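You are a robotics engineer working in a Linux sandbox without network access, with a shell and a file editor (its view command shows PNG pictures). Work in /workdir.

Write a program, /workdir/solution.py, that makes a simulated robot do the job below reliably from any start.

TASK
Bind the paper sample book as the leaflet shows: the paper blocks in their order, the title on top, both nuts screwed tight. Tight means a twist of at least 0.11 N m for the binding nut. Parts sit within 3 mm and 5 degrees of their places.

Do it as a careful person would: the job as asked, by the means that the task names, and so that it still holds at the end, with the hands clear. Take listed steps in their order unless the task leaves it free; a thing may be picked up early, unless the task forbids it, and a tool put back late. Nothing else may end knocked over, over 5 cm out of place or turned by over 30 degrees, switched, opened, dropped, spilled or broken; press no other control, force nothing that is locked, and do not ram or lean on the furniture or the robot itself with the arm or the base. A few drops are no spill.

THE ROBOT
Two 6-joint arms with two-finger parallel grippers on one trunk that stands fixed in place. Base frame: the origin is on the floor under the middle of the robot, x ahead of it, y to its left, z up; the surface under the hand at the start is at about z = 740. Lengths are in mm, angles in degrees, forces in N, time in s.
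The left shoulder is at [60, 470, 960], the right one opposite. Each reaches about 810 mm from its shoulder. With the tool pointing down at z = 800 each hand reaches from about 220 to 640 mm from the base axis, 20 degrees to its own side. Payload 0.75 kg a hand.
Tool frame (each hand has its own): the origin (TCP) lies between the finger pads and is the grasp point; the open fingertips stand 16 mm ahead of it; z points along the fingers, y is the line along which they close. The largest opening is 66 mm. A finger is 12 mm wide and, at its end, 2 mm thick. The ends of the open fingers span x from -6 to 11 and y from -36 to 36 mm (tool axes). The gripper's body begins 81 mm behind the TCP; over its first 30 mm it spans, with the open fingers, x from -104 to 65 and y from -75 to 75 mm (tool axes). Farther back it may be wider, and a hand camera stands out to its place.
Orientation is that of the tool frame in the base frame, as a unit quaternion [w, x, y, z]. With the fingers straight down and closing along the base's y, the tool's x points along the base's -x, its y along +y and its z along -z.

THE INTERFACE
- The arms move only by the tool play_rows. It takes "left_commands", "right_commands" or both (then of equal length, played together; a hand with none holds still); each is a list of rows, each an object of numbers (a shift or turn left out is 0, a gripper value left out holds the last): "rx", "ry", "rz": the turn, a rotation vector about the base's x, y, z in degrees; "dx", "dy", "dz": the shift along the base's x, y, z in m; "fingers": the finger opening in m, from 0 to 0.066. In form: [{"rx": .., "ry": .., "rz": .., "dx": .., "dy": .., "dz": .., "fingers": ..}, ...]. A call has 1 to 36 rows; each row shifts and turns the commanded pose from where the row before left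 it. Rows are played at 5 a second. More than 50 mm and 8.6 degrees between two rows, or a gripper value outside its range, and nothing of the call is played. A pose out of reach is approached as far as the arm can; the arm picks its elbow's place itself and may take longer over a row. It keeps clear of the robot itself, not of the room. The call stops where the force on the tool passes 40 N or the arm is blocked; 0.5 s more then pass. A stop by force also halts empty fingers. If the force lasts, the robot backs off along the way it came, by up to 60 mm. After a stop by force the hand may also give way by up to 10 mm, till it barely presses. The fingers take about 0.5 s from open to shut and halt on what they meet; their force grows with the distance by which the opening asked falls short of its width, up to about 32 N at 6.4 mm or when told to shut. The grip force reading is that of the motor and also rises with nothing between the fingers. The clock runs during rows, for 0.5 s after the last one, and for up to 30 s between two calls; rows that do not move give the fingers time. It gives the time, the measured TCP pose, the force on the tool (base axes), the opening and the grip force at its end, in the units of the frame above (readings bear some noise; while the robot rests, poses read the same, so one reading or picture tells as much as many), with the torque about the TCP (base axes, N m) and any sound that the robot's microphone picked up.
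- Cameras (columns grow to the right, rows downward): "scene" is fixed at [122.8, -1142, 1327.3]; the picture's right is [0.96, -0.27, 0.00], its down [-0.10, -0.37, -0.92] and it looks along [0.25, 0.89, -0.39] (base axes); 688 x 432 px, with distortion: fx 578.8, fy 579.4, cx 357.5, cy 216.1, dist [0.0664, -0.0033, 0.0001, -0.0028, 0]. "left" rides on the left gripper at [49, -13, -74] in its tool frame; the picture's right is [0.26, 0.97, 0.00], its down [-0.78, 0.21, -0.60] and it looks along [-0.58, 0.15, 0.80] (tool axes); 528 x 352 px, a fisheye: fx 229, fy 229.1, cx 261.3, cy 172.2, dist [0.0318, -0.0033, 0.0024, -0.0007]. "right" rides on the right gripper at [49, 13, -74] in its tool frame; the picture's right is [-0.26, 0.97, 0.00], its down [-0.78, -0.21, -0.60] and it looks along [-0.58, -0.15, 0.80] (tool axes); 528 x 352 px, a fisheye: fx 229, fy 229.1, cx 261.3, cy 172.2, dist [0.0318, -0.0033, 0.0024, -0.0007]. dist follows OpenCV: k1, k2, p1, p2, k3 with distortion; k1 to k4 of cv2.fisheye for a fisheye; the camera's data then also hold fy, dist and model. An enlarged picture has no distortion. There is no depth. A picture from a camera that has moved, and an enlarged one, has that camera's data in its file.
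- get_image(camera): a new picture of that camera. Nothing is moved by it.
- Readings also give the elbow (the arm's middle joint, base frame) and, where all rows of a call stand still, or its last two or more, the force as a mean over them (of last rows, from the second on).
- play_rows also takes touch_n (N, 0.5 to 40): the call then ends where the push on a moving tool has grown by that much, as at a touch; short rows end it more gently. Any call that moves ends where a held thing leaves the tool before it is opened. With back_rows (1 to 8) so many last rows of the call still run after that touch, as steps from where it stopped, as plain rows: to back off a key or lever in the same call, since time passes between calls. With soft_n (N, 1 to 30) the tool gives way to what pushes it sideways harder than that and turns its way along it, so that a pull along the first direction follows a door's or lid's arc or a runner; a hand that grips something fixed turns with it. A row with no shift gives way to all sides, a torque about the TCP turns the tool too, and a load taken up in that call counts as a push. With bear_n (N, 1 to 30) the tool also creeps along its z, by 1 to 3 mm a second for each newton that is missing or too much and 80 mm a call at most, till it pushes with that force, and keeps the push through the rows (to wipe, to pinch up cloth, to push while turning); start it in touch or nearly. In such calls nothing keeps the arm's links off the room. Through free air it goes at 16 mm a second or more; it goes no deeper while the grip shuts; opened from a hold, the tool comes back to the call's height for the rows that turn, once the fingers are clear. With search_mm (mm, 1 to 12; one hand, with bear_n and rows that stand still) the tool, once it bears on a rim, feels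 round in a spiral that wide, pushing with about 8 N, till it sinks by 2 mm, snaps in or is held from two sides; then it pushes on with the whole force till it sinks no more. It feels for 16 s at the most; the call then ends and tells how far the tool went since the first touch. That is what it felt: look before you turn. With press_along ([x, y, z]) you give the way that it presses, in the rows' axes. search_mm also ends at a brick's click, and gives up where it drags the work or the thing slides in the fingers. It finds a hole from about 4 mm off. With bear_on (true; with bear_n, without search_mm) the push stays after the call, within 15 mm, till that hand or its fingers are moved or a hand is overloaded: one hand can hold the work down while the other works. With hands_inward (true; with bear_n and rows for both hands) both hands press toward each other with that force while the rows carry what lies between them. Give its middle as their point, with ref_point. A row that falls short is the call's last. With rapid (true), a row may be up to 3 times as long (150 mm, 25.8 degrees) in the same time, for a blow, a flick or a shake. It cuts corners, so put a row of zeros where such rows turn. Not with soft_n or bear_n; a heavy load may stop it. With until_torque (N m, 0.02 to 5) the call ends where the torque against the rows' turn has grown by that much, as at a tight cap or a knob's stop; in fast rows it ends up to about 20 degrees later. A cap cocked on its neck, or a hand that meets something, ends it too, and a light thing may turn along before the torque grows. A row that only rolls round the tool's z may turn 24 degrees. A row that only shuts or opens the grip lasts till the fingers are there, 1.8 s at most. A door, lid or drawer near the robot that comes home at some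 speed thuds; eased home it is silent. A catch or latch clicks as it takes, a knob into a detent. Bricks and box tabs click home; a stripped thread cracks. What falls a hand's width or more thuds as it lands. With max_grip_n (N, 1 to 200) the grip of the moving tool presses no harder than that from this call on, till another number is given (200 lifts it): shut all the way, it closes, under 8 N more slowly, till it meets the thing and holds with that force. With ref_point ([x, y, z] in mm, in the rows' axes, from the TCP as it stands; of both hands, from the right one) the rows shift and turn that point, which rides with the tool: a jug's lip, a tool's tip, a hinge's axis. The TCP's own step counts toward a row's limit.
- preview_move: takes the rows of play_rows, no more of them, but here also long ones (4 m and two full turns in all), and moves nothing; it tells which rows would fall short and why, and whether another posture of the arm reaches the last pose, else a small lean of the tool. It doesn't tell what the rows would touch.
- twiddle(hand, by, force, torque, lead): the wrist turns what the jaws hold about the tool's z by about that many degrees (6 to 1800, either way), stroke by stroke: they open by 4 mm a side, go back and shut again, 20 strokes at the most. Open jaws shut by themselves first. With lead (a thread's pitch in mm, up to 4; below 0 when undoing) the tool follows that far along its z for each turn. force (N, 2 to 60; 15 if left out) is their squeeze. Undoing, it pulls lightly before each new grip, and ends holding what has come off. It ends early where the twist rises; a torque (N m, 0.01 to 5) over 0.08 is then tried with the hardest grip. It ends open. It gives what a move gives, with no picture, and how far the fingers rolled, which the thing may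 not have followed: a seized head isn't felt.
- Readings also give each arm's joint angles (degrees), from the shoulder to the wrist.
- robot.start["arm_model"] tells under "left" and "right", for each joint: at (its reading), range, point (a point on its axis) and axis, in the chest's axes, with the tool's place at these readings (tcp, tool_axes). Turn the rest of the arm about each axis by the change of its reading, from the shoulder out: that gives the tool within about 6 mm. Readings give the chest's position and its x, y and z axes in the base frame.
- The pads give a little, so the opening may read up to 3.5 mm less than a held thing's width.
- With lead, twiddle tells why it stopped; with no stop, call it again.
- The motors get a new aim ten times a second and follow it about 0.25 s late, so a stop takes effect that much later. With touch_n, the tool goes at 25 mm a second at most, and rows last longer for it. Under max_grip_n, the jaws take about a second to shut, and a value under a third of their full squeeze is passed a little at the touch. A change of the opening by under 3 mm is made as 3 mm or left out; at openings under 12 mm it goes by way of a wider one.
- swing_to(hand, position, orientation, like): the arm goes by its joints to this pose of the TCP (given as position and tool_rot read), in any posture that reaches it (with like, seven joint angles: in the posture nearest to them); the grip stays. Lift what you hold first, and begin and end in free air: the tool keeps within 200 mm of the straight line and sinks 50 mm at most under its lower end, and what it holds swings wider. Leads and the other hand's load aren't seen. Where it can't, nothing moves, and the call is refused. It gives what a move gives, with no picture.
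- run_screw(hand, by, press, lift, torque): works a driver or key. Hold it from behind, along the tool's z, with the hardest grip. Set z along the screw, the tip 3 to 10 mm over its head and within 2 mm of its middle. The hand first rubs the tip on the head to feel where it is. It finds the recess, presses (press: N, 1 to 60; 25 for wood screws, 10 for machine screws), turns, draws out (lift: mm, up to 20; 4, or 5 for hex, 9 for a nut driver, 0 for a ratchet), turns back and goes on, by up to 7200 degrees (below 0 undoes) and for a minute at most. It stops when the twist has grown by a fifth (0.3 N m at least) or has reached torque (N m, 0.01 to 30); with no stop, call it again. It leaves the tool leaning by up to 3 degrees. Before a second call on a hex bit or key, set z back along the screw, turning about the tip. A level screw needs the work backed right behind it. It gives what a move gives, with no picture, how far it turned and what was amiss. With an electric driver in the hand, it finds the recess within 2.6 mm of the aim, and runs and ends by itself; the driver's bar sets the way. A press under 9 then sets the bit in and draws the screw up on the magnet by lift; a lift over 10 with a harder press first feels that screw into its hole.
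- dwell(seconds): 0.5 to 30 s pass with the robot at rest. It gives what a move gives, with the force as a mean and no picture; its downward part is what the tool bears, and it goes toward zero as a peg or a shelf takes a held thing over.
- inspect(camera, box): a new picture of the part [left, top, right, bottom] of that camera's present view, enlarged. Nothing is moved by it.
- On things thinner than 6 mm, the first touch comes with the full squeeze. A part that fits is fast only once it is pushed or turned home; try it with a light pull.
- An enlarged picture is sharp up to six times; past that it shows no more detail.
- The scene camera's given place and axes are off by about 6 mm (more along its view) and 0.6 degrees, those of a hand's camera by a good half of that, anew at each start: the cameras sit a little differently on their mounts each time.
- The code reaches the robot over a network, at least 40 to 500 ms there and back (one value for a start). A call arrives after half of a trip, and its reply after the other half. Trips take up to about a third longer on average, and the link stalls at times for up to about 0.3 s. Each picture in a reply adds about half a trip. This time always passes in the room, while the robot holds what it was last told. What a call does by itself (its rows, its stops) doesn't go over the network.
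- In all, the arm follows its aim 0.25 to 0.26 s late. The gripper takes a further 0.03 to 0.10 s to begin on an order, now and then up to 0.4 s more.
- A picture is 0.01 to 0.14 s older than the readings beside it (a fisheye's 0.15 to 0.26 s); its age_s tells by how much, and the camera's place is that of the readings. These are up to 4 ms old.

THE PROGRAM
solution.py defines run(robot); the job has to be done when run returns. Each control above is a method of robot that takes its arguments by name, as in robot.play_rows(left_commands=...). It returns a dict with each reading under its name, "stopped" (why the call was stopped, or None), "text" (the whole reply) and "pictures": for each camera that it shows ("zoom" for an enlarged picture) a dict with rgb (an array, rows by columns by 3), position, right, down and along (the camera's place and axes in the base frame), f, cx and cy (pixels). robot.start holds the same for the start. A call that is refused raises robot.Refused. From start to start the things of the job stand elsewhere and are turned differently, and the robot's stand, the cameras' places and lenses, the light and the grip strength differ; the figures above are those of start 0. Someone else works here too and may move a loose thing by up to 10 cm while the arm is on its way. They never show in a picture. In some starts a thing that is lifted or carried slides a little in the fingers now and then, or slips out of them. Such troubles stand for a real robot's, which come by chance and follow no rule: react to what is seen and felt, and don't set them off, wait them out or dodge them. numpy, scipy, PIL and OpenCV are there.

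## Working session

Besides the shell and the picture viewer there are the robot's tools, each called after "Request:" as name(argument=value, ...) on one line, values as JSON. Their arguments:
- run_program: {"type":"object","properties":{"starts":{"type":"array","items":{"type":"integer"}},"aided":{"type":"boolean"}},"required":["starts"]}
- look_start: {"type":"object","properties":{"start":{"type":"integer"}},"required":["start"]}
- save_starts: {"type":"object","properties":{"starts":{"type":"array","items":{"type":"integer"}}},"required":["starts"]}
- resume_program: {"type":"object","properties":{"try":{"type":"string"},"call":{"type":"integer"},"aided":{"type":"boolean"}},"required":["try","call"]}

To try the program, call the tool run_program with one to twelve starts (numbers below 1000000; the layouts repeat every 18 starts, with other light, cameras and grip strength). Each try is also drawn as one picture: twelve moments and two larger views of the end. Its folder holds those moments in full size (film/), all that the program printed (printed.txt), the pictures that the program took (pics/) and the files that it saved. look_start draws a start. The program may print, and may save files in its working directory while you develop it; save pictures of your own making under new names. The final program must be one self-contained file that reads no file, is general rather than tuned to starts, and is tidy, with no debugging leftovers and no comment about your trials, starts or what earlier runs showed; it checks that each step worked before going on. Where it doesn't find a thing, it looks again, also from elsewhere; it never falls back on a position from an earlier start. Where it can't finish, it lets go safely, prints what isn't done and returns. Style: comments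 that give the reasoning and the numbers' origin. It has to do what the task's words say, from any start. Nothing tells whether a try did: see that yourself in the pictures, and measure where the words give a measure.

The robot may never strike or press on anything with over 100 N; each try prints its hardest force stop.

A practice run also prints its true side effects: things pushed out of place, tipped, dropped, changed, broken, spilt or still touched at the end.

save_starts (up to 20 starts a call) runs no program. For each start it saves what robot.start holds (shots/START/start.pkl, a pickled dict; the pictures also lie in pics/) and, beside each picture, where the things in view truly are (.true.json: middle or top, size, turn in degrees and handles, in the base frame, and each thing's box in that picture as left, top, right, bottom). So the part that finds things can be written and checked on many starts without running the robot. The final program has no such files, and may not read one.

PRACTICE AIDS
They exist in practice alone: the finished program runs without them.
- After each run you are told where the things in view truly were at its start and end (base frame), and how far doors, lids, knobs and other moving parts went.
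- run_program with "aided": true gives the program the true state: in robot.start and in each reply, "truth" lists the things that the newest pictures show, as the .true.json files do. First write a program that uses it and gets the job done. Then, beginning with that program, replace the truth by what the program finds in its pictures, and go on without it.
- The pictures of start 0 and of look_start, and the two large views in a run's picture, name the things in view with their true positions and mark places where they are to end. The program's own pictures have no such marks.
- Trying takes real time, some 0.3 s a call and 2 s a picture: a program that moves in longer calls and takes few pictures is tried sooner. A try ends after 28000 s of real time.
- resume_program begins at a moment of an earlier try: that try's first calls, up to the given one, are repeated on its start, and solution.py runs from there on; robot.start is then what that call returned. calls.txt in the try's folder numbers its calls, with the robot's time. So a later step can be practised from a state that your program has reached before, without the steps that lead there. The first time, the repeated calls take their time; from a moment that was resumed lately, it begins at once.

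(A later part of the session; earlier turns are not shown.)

```bash
cd /workdir; cat src/a_geom.py src/b_view.py
```

```text
from copy import copy
from functools import cached_property
from itertools import product

import cv2
import numpy as np
from scipy import ndimage
from scipy.optimize import least_squares
from scipy.spatial.transform import Rotation


class Trouble(Exception):
    """A step that cannot be done; its text says which."""


class Slipped(Trouble):
    """The thing in the hand has left it."""


# ---------------------------------------------------------------- poses
# A pose is a 4x4 matrix. Lengths are in mm and angles in degrees throughout.

def pose(axes=np.eye(3), origin=(0, 0, 0)):
    T = np.eye(4)
    T[:3, :3], T[:3, 3] = axes, origin
    return T


def shift(x=0., y=0., z=0.):
    return pose(origin=(x, y, z))


def turn(x=0., y=0., z=0.):
    return pose(cv2.Rodrigues(np.radians([x, y, z]))[0])


def inv(T):
    return pose(T[:3, :3].T, -T[:3, :3].T @ T[:3, 3])


def carry(T, points):
    return np.asarray(points, float) @ T[:3, :3].T + T[:3, 3]


def from_vector(v):
    return pose(turn(*v[3:])[:3, :3], v[:3])


def to_vector(T):
    return np.r_[T[:3, 3], Rotation.from_matrix(T[:3, :3]).as_rotvec(degrees=True)]


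def difference(goal, T):
    """Shift and turn, in the base axes, that take T to the goal."""
    return to_vector(pose(goal[:3, :3] @ T[:3, :3].T, goal[:3, 3] - T[:3, 3]))


def lying(x, y, z, yaw):
    return shift(x, y, z) @ turn(z=yaw)


def yaw_of(T):
    return np.degrees(np.arctan2(T[1, 0], T[0, 0]))


def tilt_of(T):
    return np.degrees(np.arccos(min(1., abs(T[2, 2]))))


def wrap(angle):
    return (angle + 180) % 360 - 180


DOWN = turn(x=180)      # fingers straight down, the tool's x along the x of the frame before it


# ---------------------------------------------------------------- pictures

# Colours as log(red / green) and log(blue / green), which shading leaves alone: means over many
# pictures, some 0.3 apart where a camera's cast is about 0.07. Brass comes out as yellow.
COLOURS = {'purple': (.38, .31), 'blue': (-.28, .28), 'green': (-.44, -.45), 'white': (.04, -.04),
           'pink': (.5, .14), 'yellow': (.12, -.93), 'wood': (.25, -.38), 'table': (-.08, -.2),
           'shaded table': (-.11, -.07), 'room': (-.14, .13)}
COLOUR = {name: index + 1 for index, name in enumerate(COLOURS)}        # 0 stands for unseen

class View:
    """A picture from a hand camera, with that camera's pose as well as it is known."""

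    def __init__(self, picture, camera, mount, opening):
        self.rgb = picture['rgb']
        self.size = np.array(self.rgb.shape[1::-1])
        self.focal = np.array([picture['f'], picture.get('fy', picture['f'])])
        self.centre = np.array([picture['cx'], picture['cy']])
        self.fisheye = picture['dist'] if picture.get('model') == 'fisheye' else None
        self.camera = camera
        rgb = self.rgb.astype(np.float32)
        # The lens blurs in linear light, so edges are placed in that; they are picked out in
        # logarithms with most of the brightness taken off, where shadows hardly show.
        self.light = (rgb / 255) ** 2.2
        log = np.log(rgb + 8)
        self.tone = log - .8 * log.mean(2, keepdims=True)
        self.clear = np.zeros(self.rgb.shape[:2], np.uint8)
        self.clear[3:-3, 3:-3] = 1
        if self.fisheye is not None:        # its picture is a disc, of about 1.15 f
            rows, columns = np.indices(self.clear.shape)
            self.clear[np.hypot(columns - self.centre[0], rows - self.centre[1]) > 1.1 * self.focal[0]] = 0
        for side in (-1, 1):
            self.hide(camera @ inv(mount), FINGER_HULL * (1, side, 1) + (0, side * opening / 2, 0))

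    @property
    def eye(self):
        return self.camera[:3, 3]

    def hide(self, T, corners):
        """Leaves out what lies behind the convex body with these corners."""
        between = np.linspace(0, 1, 9)[:, None, None, None]
        points = carry(T, corners[:, None] * between + corners * (1 - between)).reshape(-1, 3)
        pixels = self.pixels(points[carry(inv(self.camera), points)[:, 2] > 5])
        cv2.fillConvexPoly(self.clear, cv2.convexHull(pixels.round().astype(np.int32)), 0)

    def pixels(self, points):
        p = carry(inv(self.camera), points)
        if self.fisheye is None:
            return p[..., :2] / np.maximum(p[..., 2:], 1) * self.focal + self.centre
        radius = np.hypot(p[..., 0], p[..., 1]) + 1e-9
        angle = np.arctan2(radius, p[..., 2])
        bent = np.minimum(angle, 1.5)
        bent = bent * (1 + sum(k * bent ** (2 * i + 2) for i, k in enumerate(self.fisheye)))
        return p[..., :2] * (bent / radius)[..., None] * self.focal + self.centre

    def sample(self, image, pixels, how=cv2.INTER_LINEAR):
        pixels = np.clip(pixels, -9, 9999).astype(np.float32)
        return cv2.remap(image, pixels[..., 0], pixels[..., 1], how)

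    def shows(self, points):
        return self.sample(self.clear, self.pixels(points)[None])[0] > 0

    @cached_property
    def colours(self):
        smooth = cv2.GaussianBlur(self.tone, (0, 0), 1)
        ratios = smooth[..., None, [0, 2]] - smooth[..., None, 1:2]
        nearest = ((ratios - np.float32(list(COLOURS.values()))) ** 2).sum(3).argmin(2)
        return (nearest + 1).astype(np.uint8) * self.clear

    def plan(self, z):
        """The plane at height z from above, a pixel a millimetre (columns x, rows y): its colours,
        its brightness, and the base x and y of the first pixel."""
        span = int(min(380, 1.5 * (self.eye[2] - z)))
        corner = self.eye[:2].round() - span
        x, y = np.meshgrid(corner[0] + np.arange(2 * span), corner[1] + np.arange(2 * span))
        pixels = self.pixels(np.dstack([x, y, np.full_like(x, z)]))
        return self.sample(self.colours, pixels, cv2.INTER_NEAREST), self.sample(self.rgb[..., 1], pixels), corner


# An outline is an array with a row for each point on an edge: the point, the edge's direction, and
# how far above it a second edge runs that may show instead (the top of a side seen at a slant).

def line(a, b, count, rise=0):
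    a, b = np.array(a, float), np.array(b, float)
    along = (np.arange(count)[:, None] + .5) / count
    return np.hstack([a + along * (b - a), np.tile([*(b - a) / np.linalg.norm(b - a), rise], (count, 1))])


def circle(centre, radius, count):
    angle = np.arange(count) * 2 * np.pi / count
    cos, sin, zero = np.cos(angle), np.sin(angle), np.zeros(count)
    return np.c_[centre + radius * np.c_[cos, sin, zero], -sin, cos, zero, zero]


def find_edges(view, T, outline, reach):
    """For each point of the outline, the edge within about `reach` pixels across it: its place,
    the direction across, and how many pixels off it is (infinite if there is none)."""
    points = carry(T, outline[:, :3])
    pixels = view.pixels(points)
    along = view.pixels(points + .1 * outline[:, 3:6] @ T[:3, :3].T) - pixels
    along /= np.linalg.norm(along, axis=1, keepdims=True) + 1e-12
    across = along[:, ::-1] * (-1, 1)
    steps = np.arange(-reach - 3, reach + 3.1, .5)
    path = pixels[:, None] + steps[:, None] * across[:, None]
    fine = reach <= 3
    profile = np.mean([view.sample(view.light if fine else view.tone, path + side * along[:, None])
                       for side in (-1.5, 0, 1.5)], 0)
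    slope = 2 * np.linalg.norm(ndimage.gaussian_filter1d(profile, 1.5, axis=1, order=1), axis=2)
    if fine:
        slope /= 4 * profile.mean((1, 2))[:, None] + .01       # as a contrast, like the other
    peak = np.zeros_like(slope, bool)
    peak[:, 3:-3] = (slope[:, 3:-3] >= slope[:, 2:-4]) & (slope[:, 3:-3] > slope[:, 4:-2])
    best = np.clip(np.argmax(slope * peak * np.exp(-.5 * (steps / reach) ** 2), 1), 1, len(steps) - 2)
    rows = np.arange(len(best))
    before, at, after = (slope[rows, best + k] for k in (-1, 0, 1))
    offset = steps[best] + .25 * (before - after) / np.minimum(before - 2 * at + after, -1e-9)
    found = peak[rows, best] & (at > .02) & view.shows(points)      # grain alone gives about 0.01
    return pixels + offset[:, None] * across, across, np.where(found, abs(offset), np.inf)


class Fit:
    """The pose at which an outline best matches the edges in some views.

    `outline(eye)` gives it as seen from that place in its own frame. `spread` tells how far the
    pose may be from the guess, along and about the guess's own axes; `slack` how many mm the
    outline may lie off in the picture. `share` is the part of its visible points that met an edge.
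    """

    def __init__(self, view, guess, outline, spread, slack):
        scale = view.focal[0] / np.linalg.norm(carry(guess, outline(carry(inv(guess), view.eye))[:, :3].mean(0)) - view.eye)
        reaches = np.geomspace(max(4., slack * scale), 3.5, 4).tolist() + [3, 2]
        state, prior = np.zeros(6), 1 / np.array(spread, float) ** 2
        for reach in reaches:
            T = guess @ from_vector(state)
            edges = outline(carry(inv(T), view.eye))
            places, across, off = find_edges(view, T, edges, reach)
            if reach <= 3 and edges[:, 6].any():
                upper = edges.copy()
                upper[:, 2] += edges[:, 6]
                other = find_edges(view, T, upper, reach)
                nearer = other[2] < off
                for ours, theirs in zip((edges, places, across, off), (upper, *other)):
                    ours[nearer] = theirs[nearer]
            found = np.isfinite(off)
            points, places, across = edges[found, :3], places[found], across[found]

            def misses(s):
                return ((view.pixels(carry(guess @ from_vector(s), points)) - places) * across).sum(1)
            for step in range(4):
                miss = misses(state)
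                slopes = np.array([misses(state + .01 * e) - miss for e in np.eye(6)]).T / .01
                # Neighbouring points err alike, so each counts as if it were good to reach / 2.
                weight = (2 / reach) ** 2 / (1 + (5 * miss / reach) ** 2) ** min(step + 1, 2)
                normal = slopes.T @ (slopes * weight[:, None]) + np.diag(prior)
                state = state - np.linalg.solve(normal, slopes.T @ (weight * miss) + prior * state)
        self.pose, self.covariance, self.view = guess @ from_vector(state), np.linalg.inv(normal), view
        self.outline = edges
        self.visible = view.shows(carry(self.pose, edges[:, :3]))
        near = max(1.2, .55 * scale)        # edges are bevelled
        self.matched = find_edges(view, self.pose, edges, 3.5)[2] < near      # by colour, past a shadow
        self.matched[found] |= abs(misses(state)) < near
        self.share = self.matched.sum() / max(1, self.visible.sum())
```

```bash
cd /workdir; cat src/c_arm.py
```

```text
# ---------------------------------------------------------------- the arms

JOINTS = [0, 1, 3, 4, 5, 6]     # of the seven listed, the third does not move
REACH = 600.                    # shoulder to wrist; 606 would be the arm stretched straight
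HAND_LENGTH = 200.              # wrist to TCP
OPEN = 66.
TIP_Z = 16.                     # the fingertips' edge in the tool frame ...
PAD_X = 3.7                     # ... and its middle: it runs from x = -1.3 to 8.7
# One finger with a margin round it, y counted outward from its inner face.
FINGER_HULL = np.array([(-2, -.7, 17), (10, -.7, 17), (-2, 3, 17), (10, 3, 17),
                        (-32, 7.5, -66), (22, 7.5, -66), (-32, 62, -66), (22, 62, -66)], float)


def finger_outline(opening):
    """The tip edge and the straight back edge of both fingers (triangulated from pictures)."""
    y = opening / 2 - .1
    one = np.vstack([line((.7, y, TIP_Z), (5.7, y, TIP_Z), 12), line((-2, y + .2, 14), (-9.22, y + 2.24, -6), 20)])
    return np.vstack([one, one * (1, -1, 1, 1, -1, 1, 1)])


def given_camera(picture):
    axes = np.array([picture['right'], picture['down'], picture['along']]).T
    return pose(Rotation.from_matrix(axes).as_matrix(), picture['position'])


class Arm:
    """One arm with its camera. Its poses are true ones: the readings with the calibration applied."""

    def __init__(self, robot, side):
        self.robot, self.side, self.sign = robot, side, 1 if side == 'left' else -1
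        model, chest = robot.start['arm_model'][side], np.array(robot.start['chest position'])
        self.zero = np.array(model['at'])[JOINTS]
        self.pivots = np.array(model['point'])[JOINTS] + chest
        self.axes = np.array(model['axis'])[JOINTS]
        self.axes /= np.linalg.norm(self.axes, axis=1, keepdims=True)
        self.limits = np.array(model['range'])[JOINTS]
        self.flange = pose(Rotation.from_matrix(np.array(model['tool_axes']).T).as_matrix(), model['tcp'] + chest)
        self.shoulder = self.pivots[1]
        self.offset, self.flex = np.zeros(6), np.zeros(6)      # what the motors' readings leave out
        self.lag_change = np.zeros((2, 6))
        self.command, self.anchored = None, False              # joint angles of the commanded pose
        self.load, self.held = None, None                      # the thing in the hand, and its pose there
        self.read(robot.start)
        self.lens = robot.start['pictures'][side]
        self.given_mount = inv(self.chain(self.q)[0]) @ given_camera(self.lens)
        self.mount, self.mount_covariance = self.given_mount, None

    # -- geometry

    def chain(self, q):
        """The tool's pose for these joint angles, and its shift and turn per degree of each."""
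        T, axes, pivots = np.eye(4), [], []
        for axis, pivot, angle in zip(self.axes, self.pivots, q - self.zero):
            axes.append(T[:3, :3] @ axis)
            pivots.append(T[:3, :3] @ pivot + T[:3, 3])
            joint = turn(*axis * angle)
            joint[:3, 3] = pivot - joint[:3, :3] @ pivot
            T = T @ joint
        T = T @ self.flange
        return T, np.vstack([np.radians(np.cross(axes, T[:3, 3] - pivots)).T, np.transpose(axes)])

    def lever(self, q):
        """The lever of the hand's weight about each joint, as a part of its usual length."""
        T, slopes = self.chain(q)
        sink = np.degrees(slopes[2]) + np.cross(slopes[3:].T, -HAND_LENGTH / 2 * T[:3, 2])[:, 2]
        return -sink / (400, 400, 250, 50, 50, 400)

    def tool(self, q=None):
        q = self.q if q is None else q
        return self.chain(q + self.offset + self.flex * self.lever(q))[0]

    def solve(self, T, q):
        for _ in range(40):
            now, slopes = self.chain(q)
            step = np.linalg.lstsq(slopes, difference(T, now), rcond=None)[0]
            q = q + step * min(1, 15 / (abs(step).max() + 1e-9))
            if abs(step).max() < 1e-3:
                break
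        return q

    def stretch(self, T):
        return np.linalg.norm(T[:3, 3] - HAND_LENGTH * T[:3, 2] - self.shoulder)

    def joints_for(self, T, near=None):
        """The readings at which the tool is truly at T (elbow up); None if it cannot get there."""
        if not 170 < self.stretch(T) <= REACH + 2:
            return None
        if near is None:
            x, y = T[:2, 3] - self.shoulder[:2]
            swing = -self.sign * np.degrees(np.arctan2(y, x))
            near = np.array([swing, 20, 85, 0, 75, wrap(swing + self.sign * (yaw_of(T) - 180))])
        q = self.solve(T, near)
        q = q - self.offset - self.flex * self.lever(q)
        q[5] = wrap(q[5])
        return q if ((q > self.limits[:, 0] + 3) & (q < self.limits[:, 1] - 3)).all() else None

    def can_reach(self, *poses):
        return all(self.joints_for(T) is not None for T in poses)

    # -- readings

    def read(self, reply):
        self.reply = reply
        self.opening = reply[self.side + '_grip_width']
        # The angles come rounded to 0.1 degrees, a millimetre at the tool; the pose refines them.
        q = np.array(reply[self.side + '_joint angles'])[JOINTS]
        w, x, y, z = reply[self.side + '_tool_rot']
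        T, slopes = self.chain(q)
        miss = difference(pose(Rotation.from_quat([x, y, z, w]).as_matrix(), reply[self.side + '_position']), T)
        weight = np.array([.5, .5, .5, 1, 1, 1])
        self.q = q + np.linalg.lstsq(np.vstack([slopes * weight[:, None], np.eye(6)]),
                                     np.r_[miss * weight, np.zeros(6)], rcond=None)[0]
        return reply

    def preview(self):
        """A stand-in for the picture that the camera would take now, to tell where things would show."""
        return View(self.lens, self.tool() @ self.mount, self.mount, self.opening)

    def look(self, points=None, margin=12, at_load=False):
        """A new picture: the whole view, or an enlargement round these points."""
        if points is None:
            picture = self.robot.get_image(camera=self.side)['pictures'][self.side]
        else:
            whole = self.preview()
            pixels = np.clip(whole.pixels(points), 0, whole.size)
            low, high = np.maximum(pixels.min(0) - margin, 0), np.minimum(pixels.max(0) + margin, whole.size)
            picture = self.robot.inspect(camera=self.side, box=[int(v) for v in (*low, *high)])['pictures']['zoom']
        self.q = self.solve(given_camera(picture) @ inv(self.given_mount), self.q)      # the arm creeps
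        view = View(picture, self.tool() @ self.mount, self.mount, self.opening)
        view.q, view.picture = self.q, picture
        if self.load and not at_load:
            view.hide(self.tool() @ self.held, self.load.corners() * 1.04)
        return view

    def calibrate_mount(self):
        """Finds where the camera truly sits (up to 7 mm from its given place) from the open fingers."""
        view = self.look(carry(self.tool(), finger_outline(OPEN)[:, :3]), 30)
        view.clear[:] = 1
        outline = finger_outline(self.opening)
        fit = max((Fit(view, self.tool() @ shift(*start), lambda eye: outline, (9, 9, 9, .3, .3, .3), 3)
                   for start in product((-4, 0, 4), repeat=3)), key=lambda fit: fit.share)
        if fit.share > .9:
            self.mount, self.mount_covariance = inv(fit.pose) @ view.camera, fit.covariance
        return fit.share > .9

    def calibrate(self, sightings):
        """Fits the joints' offsets so that the parts lie level, at their heights, and at the same
        place in every view. Each sighting is a part and its Fit."""
        def weight(covariance, shift_error, turn_error):
            floor = np.diag(np.repeat([shift_error, turn_error], 3) ** 2)
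            return np.linalg.cholesky(np.linalg.inv(covariance + floor)).T
        weights = [weight(fit.covariance, .4, .2) for part, fit in sightings]      # the joints' play
        parts, mount = {part: fit.pose for part, fit in sightings}, self.mount
        prior = np.diag(1 / np.r_[.01, [2.5] * 5, [.5] * 6, [1] * 6, [50, 50, 1, 10] * len(parts)])
        prior[12:18, 12:18] = weight(self.mount_covariance, .1, .01)

        def misses(values):
            self.offset, self.flex, self.mount = values[:6], values[6:12], inv(from_vector(values[12:18])) @ mount
            for (part, T), (x, y, z, yaw) in zip(parts.items(), values[18:].reshape(-1, 4)):
                part.pose = lying(T[0, 3] + x, T[1, 3] + y, part.floor + z, yaw_of(T) + yaw)
            return np.concatenate([prior @ values] + [
                w @ to_vector(inv(part.pose) @ self.tool(fit.view.q) @ self.mount @ inv(fit.view.camera) @ fit.pose)
                for (part, fit), w in zip(sightings, weights)])
        values = np.zeros(len(prior))
        for scale in (10, 2):       # a part that someone moved between two views must not count
            values = least_squares(misses, values, loss='cauchy', f_scale=scale, max_nfev=15).x
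        return misses(values)[len(prior):].reshape(-1, 6)

    # -- moving

    def lag(self):
        """How far each joint stays off its command after moving up (first row) or down (second).
        Friction and sag, measured on moves both ways; the shoulder's grows with the arm's stretch."""
        sag = 1.5 * self.lever(self.q)[1]
        return np.array([[-.13, .3, 0, -.2, -.22, -.2], [.1, sag, .95, .2, .2, .17]]) + self.lag_change

    def anchor(self):
        """Sets the command outright. It is not known at first, nor after a call that was cut short."""
        command = self.q - self.lag().mean(0)
        T = self.chain(command)[0]
        x, y, z, w = Rotation.from_matrix(T[:3, :3]).as_quat()
        self.read(self.robot.swing_to(hand=self.side, position=T[:3, 3].tolist(), orientation=[w, x, y, z],
                                      like=self.reply[self.side + '_joint angles']))
        self.command, self.anchored = command, True

    def play(self, commands, rest=1, **options):
        """Plays commands given as joint angles. Returns why the call was cut short, or None."""
        poses = [self.chain(q)[0] for q in [self.command, *commands]]
        steps = [difference(b, a) / (1000, 1000, 1000, 1, 1, 1) for a, b in zip(poses, poses[1:])]
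        rows = [dict(zip(('dx', 'dy', 'dz', 'rx', 'ry', 'rz'), step.tolist())) for step in steps]
        rows += [{'dz': 0.}] * rest
        for first in range(0, len(rows), 36):
            reply = self.read(self.robot.play_rows(**{self.side + '_commands': rows[first:first + 36]}, **options))
            if reply['stopped']:
                self.command, self.anchored = self.q, False     # it is set to where the arm was then
                self.check_load()
                return reply['stopped']
        self.command = commands[-1]
        self.check_load()

    def check_load(self):
        if self.load and self.opening < self.grasp - min(6, self.grasp / 2):
            thing, self.load = self.load, None
            thing.pose = self.tool() @ self.held
            raise Slipped(f'the {thing.name} has slipped out of the {self.side} hand')

    def move(self, goal, stride=30., **options):
        """Goes straight to the goal, some `stride` mm a row, each joint commanded ahead by its lag."""
        end = self.joints_for(goal)
        if end is None:
            raise Trouble(f'the {self.side} arm cannot reach {goal[:3, 3].round()}')
        begin, here = self.q, self.tool()[:3, 3]
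        travel = end - begin
        roll = abs(travel[5] - travel[0]) + abs(travel[3:5]).max() / 2 + abs(travel[[1, 2, 4]].sum())
        count = int(np.ceil(1.3 * max(np.linalg.norm(goal[:3, 3] - here) / stride, roll / 5, .5)))
        shares = np.linspace(0, 1, count + 1)
        shares -= .3 * np.sin(2 * np.pi * shares) / (2 * np.pi)       # eases in and out
        path = [begin]
        for share in shares[1:-1]:
            q = begin + share * travel
            between = self.joints_for(pose(self.tool(q)[:3, :3], here + share * (goal[:3, 3] - here)), q)
            path.append(q if between is None else between)
        path.append(end)
        up, down = self.lag()
        ways = np.clip(np.diff(path, axis=0) / np.diff(shares)[:, None] / .15, -1, 1)
        stopped = self.play([q - (up + down) / 2 - way * (up - down) / 2 for q, way in zip(path[1:], ways)], **options)
        if not stopped:     # friction differs from robot to robot, and sag from pose to pose
            moved = np.array([travel > .5, travel < -.5]) & (abs(self.q - end) < 1.5)
            self.lag_change = .9 * self.lag_change + .5 * moved * (self.q - end)
        return stopped

    def fingers(self, opening, **options):
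        self.read(self.robot.play_rows(**{self.side + '_commands': [{'fingers': opening / 1000}]}, **options))

    def close_on(self, thing, width):
        """Shuts the fingers; tells whether they hold something of that width (the pads give a little)."""
        self.fingers(0)
        if width - 3.6 < self.opening < width + 2:
            self.load, self.held, self.grasp = thing, inv(self.tool()) @ thing.pose, self.opening
        return self.load is not None

    def let_go(self, opening=OPEN):
        self.load = None
        self.fingers(opening)

    def lower(self, gate, held, tolerance, depth):
        """Lowers the frame `held`, which rides with the tool, through the gate and straight on by
        `depth`, or till it meets something. Returns how far below the gate it has got.

        Every move shakes the joints by some tenths of a degree, but one that is commanded to the
        middle of its play mostly stays put. So the wrist alone takes aim, and once that is within
        the tolerance the shoulder alone goes down.
        """
        up, down = self.lag()
        command = self.q - (up + down) / 2
        command[1] = self.q[1] - up[1] - .3 * (down[1] - up[1])
        bias = -(up + down)[3:] / 2
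        self.trace = []
        for _ in range(60):
            tool, slopes = self.tool(), self.chain(self.q + self.offset)[1]
            now = tool @ held
            slopes[:3] += np.radians(np.cross(slopes[3:].T, now[:3, 3] - tool[:3, 3])).T
            slopes, miss = slopes[np.ix_([0, 1, 2, 5], [1, 3, 4, 5])], difference(gate, now)[[0, 1, 2, 5]]
            height = -miss[2]
            stride = 4 if height < -4 else max(2.5, height - 6)
            miss[2] = -height if height > 0 else -min(stride, depth + height) / 2      # where the aim counts
            step = np.linalg.solve(slopes, miss)
            aside = np.linalg.norm((slopes[:, 1:] @ step[1:]) * (1, 1, 0, .7))     # a degree is 0.7 mm at the holes
            push = (command[1] - self.q[1] + up[1]) * -slopes[2, 0]               # in mm, of about 1.2 N each
            self.trace.append((height, aside, push, self.reply[self.side + '_wrist_force'][2]))
            if height < -depth or push > (8 if height < -4 else 5) or (abs(height) < .7 and aside > 2.5 * tolerance):
                break
            bias += .25 * np.clip(step[1:], -.4, .4) * (height > 0)
            command[3:] = self.q[3:] + step[1:] + bias + np.clip(.6 * step[1:], -.15, .15)
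            if aside < tolerance or not .7 < height < 8:
                command[1] += stride / -slopes[2, 0]
            if self.play([command.copy()]):
                break
        return -height
```

```bash
cd /workdir; cat src/d_parts.py src/e_bench.py
```

```text
# ---------------------------------------------------------------- the parts
# A flat part's frame: origin in the middle of its underside, x along it, y toward its holes.
# Sizes are as measured in enlarged pictures.

TABLE = 740.
RISER = 756.            # the loose parts start on risers this high
HOLES = np.array([(40., 18.), (-40., 18.)])
HOLE_RADIUS, POST_RADIUS, POST_TOP = 3.4, 2.9, 56.2
NUT_RADIUS, NUT_HEIGHT, NUT_BORE = 10., 10., 3.


class Part:
    """A cover or a block of paper, and where it was last seen."""

    def __init__(self, name, colour, length, width, thickness, floor=RISER):
        self.name, self.colour, self.floor = name, colour, floor
        self.half, self.thickness, self.top = np.array([length, width]) / 2, thickness, thickness
        self.titled = name == 'front cover'     # its white label tells it from the back cover
        self.pose, self.seen_by = None, None

    def corners(self):
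        return np.array([(x * self.half[0], y * self.half[1], z) for x, y, z in product((-1, 1), (-1, 1), (0, self.top))])

    def border(self, eye):
        """Where its colour ends: at the lower edge of a side that faces the eye, else at the upper."""
        edges = []
        for axis, sign in product((0, 1), (-1, 1)):
            rise = self.thickness if eye[axis] * sign > self.half[axis] else 0
            a, b = np.r_[self.half - 2, self.top - rise], np.r_[2 - self.half, self.top - rise]
            a[axis] = b[axis] = sign * self.half[axis]
            edges.append(line(a, b, 36 if axis else 18, rise))
        return np.vstack(edges)

    def outline(self, eye):
        return np.vstack([self.border(eye)] + [circle((*hole, self.top), HOLE_RADIUS, 20) for hole in HOLES])

    def matches(self, blob):
        """Whether a patch of its colour may be this part, or some of it."""
        if self.colour == 'white' and blob.contrast < 1.15:     # the table, too, is grey in some lights
            return False
        if self.colour == 'purple' and (blob.white > .1) != self.titled:
            return False
        return blob.area > (4000 if blob.whole else 900) and blob.length < 190 and blob.width < 125


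def post_outline(eye, hole, foot):
    """Both flanks of a post from height `foot` up, as far as the chamfer at its tip."""
    away = np.array(eye[:2]) - hole
    bearing, spread = np.arctan2(away[1], away[0]), np.arccos(min(1, POST_RADIUS / np.linalg.norm(away)))
    flanks = [hole + POST_RADIUS * np.array([np.cos(a), np.sin(a)]) for a in (bearing - spread, bearing + spread)]
    return np.vstack([line((*p, foot + 2), (*p, POST_TOP - 2), 14) for p in flanks])


class Book(Part):
    """The back cover with its posts, known by the topmost of the layers threaded on them."""

    def __init__(self):
        super().__init__('book', 'purple', 127, 60, 3, TABLE)
        self.layers = 0

    def add(self, part):
        self.layers += 1
        self.top += part.thickness
        self.colour, self.titled, self.half, self.thickness = part.colour, part.titled, part.half, part.thickness

    def corners(self):
        return np.vstack([super().corners(), np.c_[HOLES, [POST_TOP] * 2]])

    def tips(self, eye, foot=POST_TOP - 13):
        """The posts from that height up, each with the flat disc at its end."""
        return np.vstack([post_outline(eye, hole, max(foot, self.top)) for hole in HOLES]
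                         + [circle((*hole, POST_TOP), 2, 16) for hole in HOLES])

    def outline(self, eye):
        return np.vstack([self.border(eye), self.tips(eye, 0)])


class Blob:
    """A patch of one colour in a plan: its enclosing rectangle and what lies in and round it."""

    def __init__(self, contour, plan, brightness, corner):
        centre, sides, angle = cv2.minAreaRect(contour)
        self.centre, self.length, self.width = corner + centre, max(sides), min(sides)
        self.yaw = angle if sides[0] >= sides[1] else angle + 90
        x, y, w, h = cv2.boundingRect(contour)
        near, bright = (np.pad(image, 14)[y:y + h + 28, x:x + w + 28] for image in (plan, brightness))
        outside = np.ones_like(near)
        cv2.fillConvexPoly(outside, cv2.convexHull(contour) - (x - 14, y - 14), 0)
        distance = cv2.distanceTransform(outside, cv2.DIST_L2, 3)
        self.area = int((outside == 0).sum())
        self.white = (near[outside == 0] == COLOUR['white']).mean()
        self.whole = (near[distance < 3] == 0).mean() < .01
        around = (distance > 4) & (distance < 14) & (near > 0)
        # Real things lie on wood or table; the leaflet's drawings are surrounded by white.
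        ground = [COLOUR[c] for c in ('wood', 'table', 'shaded table')]
        self.grounded = np.isin(near[around], ground).sum() / max(1, around.sum())
        self.contrast = bright[outside == 0].mean() * around.sum() / max(1, bright[around].sum())


def find_blobs(view, colour, z):
    plan, brightness, corner = view.plan(z)
    mask = cv2.morphologyEx((plan == COLOUR[colour]).astype(np.uint8), cv2.MORPH_OPEN, np.ones((4, 4)))
    contours = cv2.findContours(mask, cv2.RETR_EXTERNAL, cv2.CHAIN_APPROX_SIMPLE)[0]
    return [Blob(contour, plan, brightness, corner) for contour in contours if cv2.contourArea(contour) > 60]


def spot(view, part):
    """The patches that may be this part, the likeliest first."""
    blobs = find_blobs(view, part.colour, part.floor + part.top)
    return sorted((b for b in blobs if b.grounded > .55 and part.matches(b)), key=lambda b: -b.area * b.grounded)


def measure(view, part, blob, level):
    """The part's pose from its patch, or None. `level`: how many degrees it may lean, or seem to."""
    top = np.r_[blob.centre, part.floor + part.top]
    places = [top]
    if blob.whole:      # the patch's length tells its distance, should it not lie where it did
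        places.append(view.eye + (top - view.eye) * 2 * part.half[0] / blob.length)
    for roll, (x, y, z) in product((0, -16, 16) if level > 8 else (0,), places):
        fits = [Fit(view, lying(x, y, z - part.top, blob.yaw + flip) @ turn(x=roll), part.outline,
                    (8, 8, 8, level, level, 5), 5) for flip in (0, 180)]
        best = max(fits, key=lambda fit: fit.matched.sum())
        if best.share > .85 and best.visible.mean() > .6:
            return best


# ---------------------------------------------------------------- finding things

TRAVEL = 835.       # fingertips this high clear the posts, with a part in the hand too
SURVEY = 275.       # a camera this high over a thing keeps the hand clear of the leaflet
STATIONS = [(400, 300), (530, 300), (400, 60), (280, 300), (620, 330), (530, 60), (280, 60), (450, 500)]


class Bench:
    """Both arms and what they know of the table."""

    def __init__(self, robot):
        self.robot = robot
        self.arms = [Arm(robot, side) for side in ('left', 'right')]
        self.busy = None
        self.book = Book()
        # In the order of the leaflet's steps.
        self.layers = [Part(colour + ' block', colour, 124.8, 57.8, 8)
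                       for colour in ('blue', 'green', 'yellow', 'pink', 'white')]
        self.layers.append(Part('front cover', 'purple', 127, 60, 3))
        self.surveys = []
        for arm in self.arms:
            self.note(arm, arm.preview())

    def note(self, arm, view):
        view.q = arm.q
        self.surveys.append((arm, view))
        return view

    def nearest_arm(self, point):
        return min(self.arms, key=lambda arm: np.linalg.norm(arm.shoulder[:2] - point[:2]))

    def park(self, arm):
        self.travel(arm, lying(280, 400 * arm.sign, 950, 180) @ DOWN)

    def go(self, arm, goal, **options):
        """Takes this arm to the goal, once the other one is out of its way."""
        if self.busy not in (None, arm):
            self.park(self.busy)
        self.busy = arm
        return self.travel(arm, goal, **options)

    def travel(self, arm, goal, height=TRAVEL):
        """Up, across and down: the fingertips cross at this height at least."""
        here = arm.tool()
        stops = [goal]
        if np.linalg.norm(goal[:2, 3] - here[:2, 3]) > 10 or abs(difference(goal, here)[3:]).max() > 10:
            rises = [height - carry(T, (0, 0, TIP_Z))[2] for T in (here, goal)]
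            stops = [self.leaned(arm, shift(z=rise) @ T) for T, rise in zip((here, goal), rises) if rise > 3] + stops
        for stop in stops:
            stopped = arm.move(stop)
            if stopped:
                return stopped
            if not arm.anchored and carry(stop, (0, 0, TIP_Z))[2] > height - 5:
                arm.anchor()

    @staticmethod
    def leaned(arm, T, pivot=None, most=45):
        """The pose, leaned toward the shoulder about the pivot as far as it takes to reach it."""
        pivot = T[:3, 3] if pivot is None else pivot
        x, y = (pivot - arm.shoulder)[:2] / np.linalg.norm((pivot - arm.shoulder)[:2])
        for angle in range(0, most + 1, 1):
            goal = shift(*pivot) @ turn(y * angle, -x * angle) @ shift(*-pivot) @ T
            if arm.stretch(goal) < REACH - 3:
                break
        return goal

    def overlook(self, arm, point, distance, yaw=None):
        """The pose from which the camera sees the point from that far, in the part of the picture
        that the fingers leave free: 10 degrees off the tool's z."""
        if yaw is None:
            yaw = np.degrees(np.arctan2(*(arm.shoulder - point)[1::-1]))
        aim = arm.mount[:3, 3] + distance * np.array([-.18, 0, 1])
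        return self.leaned(arm, lying(*point, yaw) @ DOWN @ shift(*-aim), np.array(point, float))

    def survey(self, arm, x, y):
        goal = self.overlook(arm, np.array([x, y, RISER]), SURVEY)
        if arm.can_reach(goal):
            self.go(arm, goal)
            return self.note(arm, arm.look())

    def search(self, thing, recognise, since=0):
        """Looks over the table till `recognise(view)` gives a result; it also gives the places that
        deserve a closer look. Pictures from number `since` on are tried first."""
        views, leads, followed = [view for arm, view in self.surveys[since:]], [], []
        if thing.pose is not None:
            leads.append(thing.pose[:2, 3])
        stations = [np.array([x, y * arm.sign]) for arm in sorted(self.arms, key=lambda a: a is not self.busy)
                    for x, y in STATIONS]
        while views or leads or stations:
            if views:
                result, places = recognise(views.pop())
                if result is not None:
                    return result
                leads += [p for p in places if p[0] > 150 and np.linalg.norm(p - self.nearest_arm(p).shoulder[:2]) < 780]
                continue
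            place = leads.pop(0) if leads else stations.pop(0)
            if all(np.linalg.norm(place - done) > 30 for done in followed):
                followed.append(place)
                view = self.survey(self.nearest_arm(place), *place)
                views += [view] if view else []
        raise Trouble(f'the {thing.name} is nowhere to be seen')

    def find(self, part, since=0, level=4):
        def recognise(view):
            blobs = spot(view, part)[:2]
            fits = [measure(view, part, blob, level) for blob in blobs]
            fits = [fit for fit in fits if fit and fit.share > .88 and fit.visible.mean() > .8]
            return fits[0].pose if fits else None, [blob.centre for blob in blobs]
        part.pose = self.search(part, recognise, since)

    def sight(self, arm, part, level):
        """Measures the part in an enlarged picture from where the hand is. None if it isn't there."""
        view = arm.look(carry(part.pose, part.corners() * (1.2, 1.5, 1)))
        for blob in spot(view, part)[:2]:
            fit = measure(view, part, blob, level)
            if fit:
                part.pose, part.seen_by = fit.pose, arm
                return fit

    def calibrate(self, arm):
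        """The readings are degrees off the true angles; the parts near this arm serve as its target."""
        parts = sorted(self.layers, key=lambda part: np.linalg.norm(part.pose[:3, 3] - arm.shoulder))[:3]
        parts.sort(key=lambda part: part.pose[0, 3])
        # Three rolls of the hand, and the same parts from places well apart.
        visits = [(parts[0], 190, 180), (parts[2], 190, 180), (parts[2], 245, -90), (parts[0], 245, -90), (parts[1], 245, 90)]
        sightings = []
        for target, distance, yaw in visits:
            self.go(arm, self.overlook(arm, target.pose[:3, 3], distance, yaw * arm.sign))
            if arm.mount_covariance is None:
                arm.calibrate_mount()
            for part in parts:
                if part is target or arm.preview().shows(carry(part.pose, part.corners() * (.8, .8, 1))).mean() > .7:
                    fit = self.sight(arm, part, 5)
                    sightings += [(part, fit)] if fit else []
        if len(sightings) < 5 or arm.mount_covariance is None:
            raise Trouble(f'the {arm.side} camera cannot be calibrated')
        misses = arm.calibrate(sightings)
        for owner, view in self.surveys:
            view.camera = owner.tool(view.q) @ owner.mount
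        return misses
```

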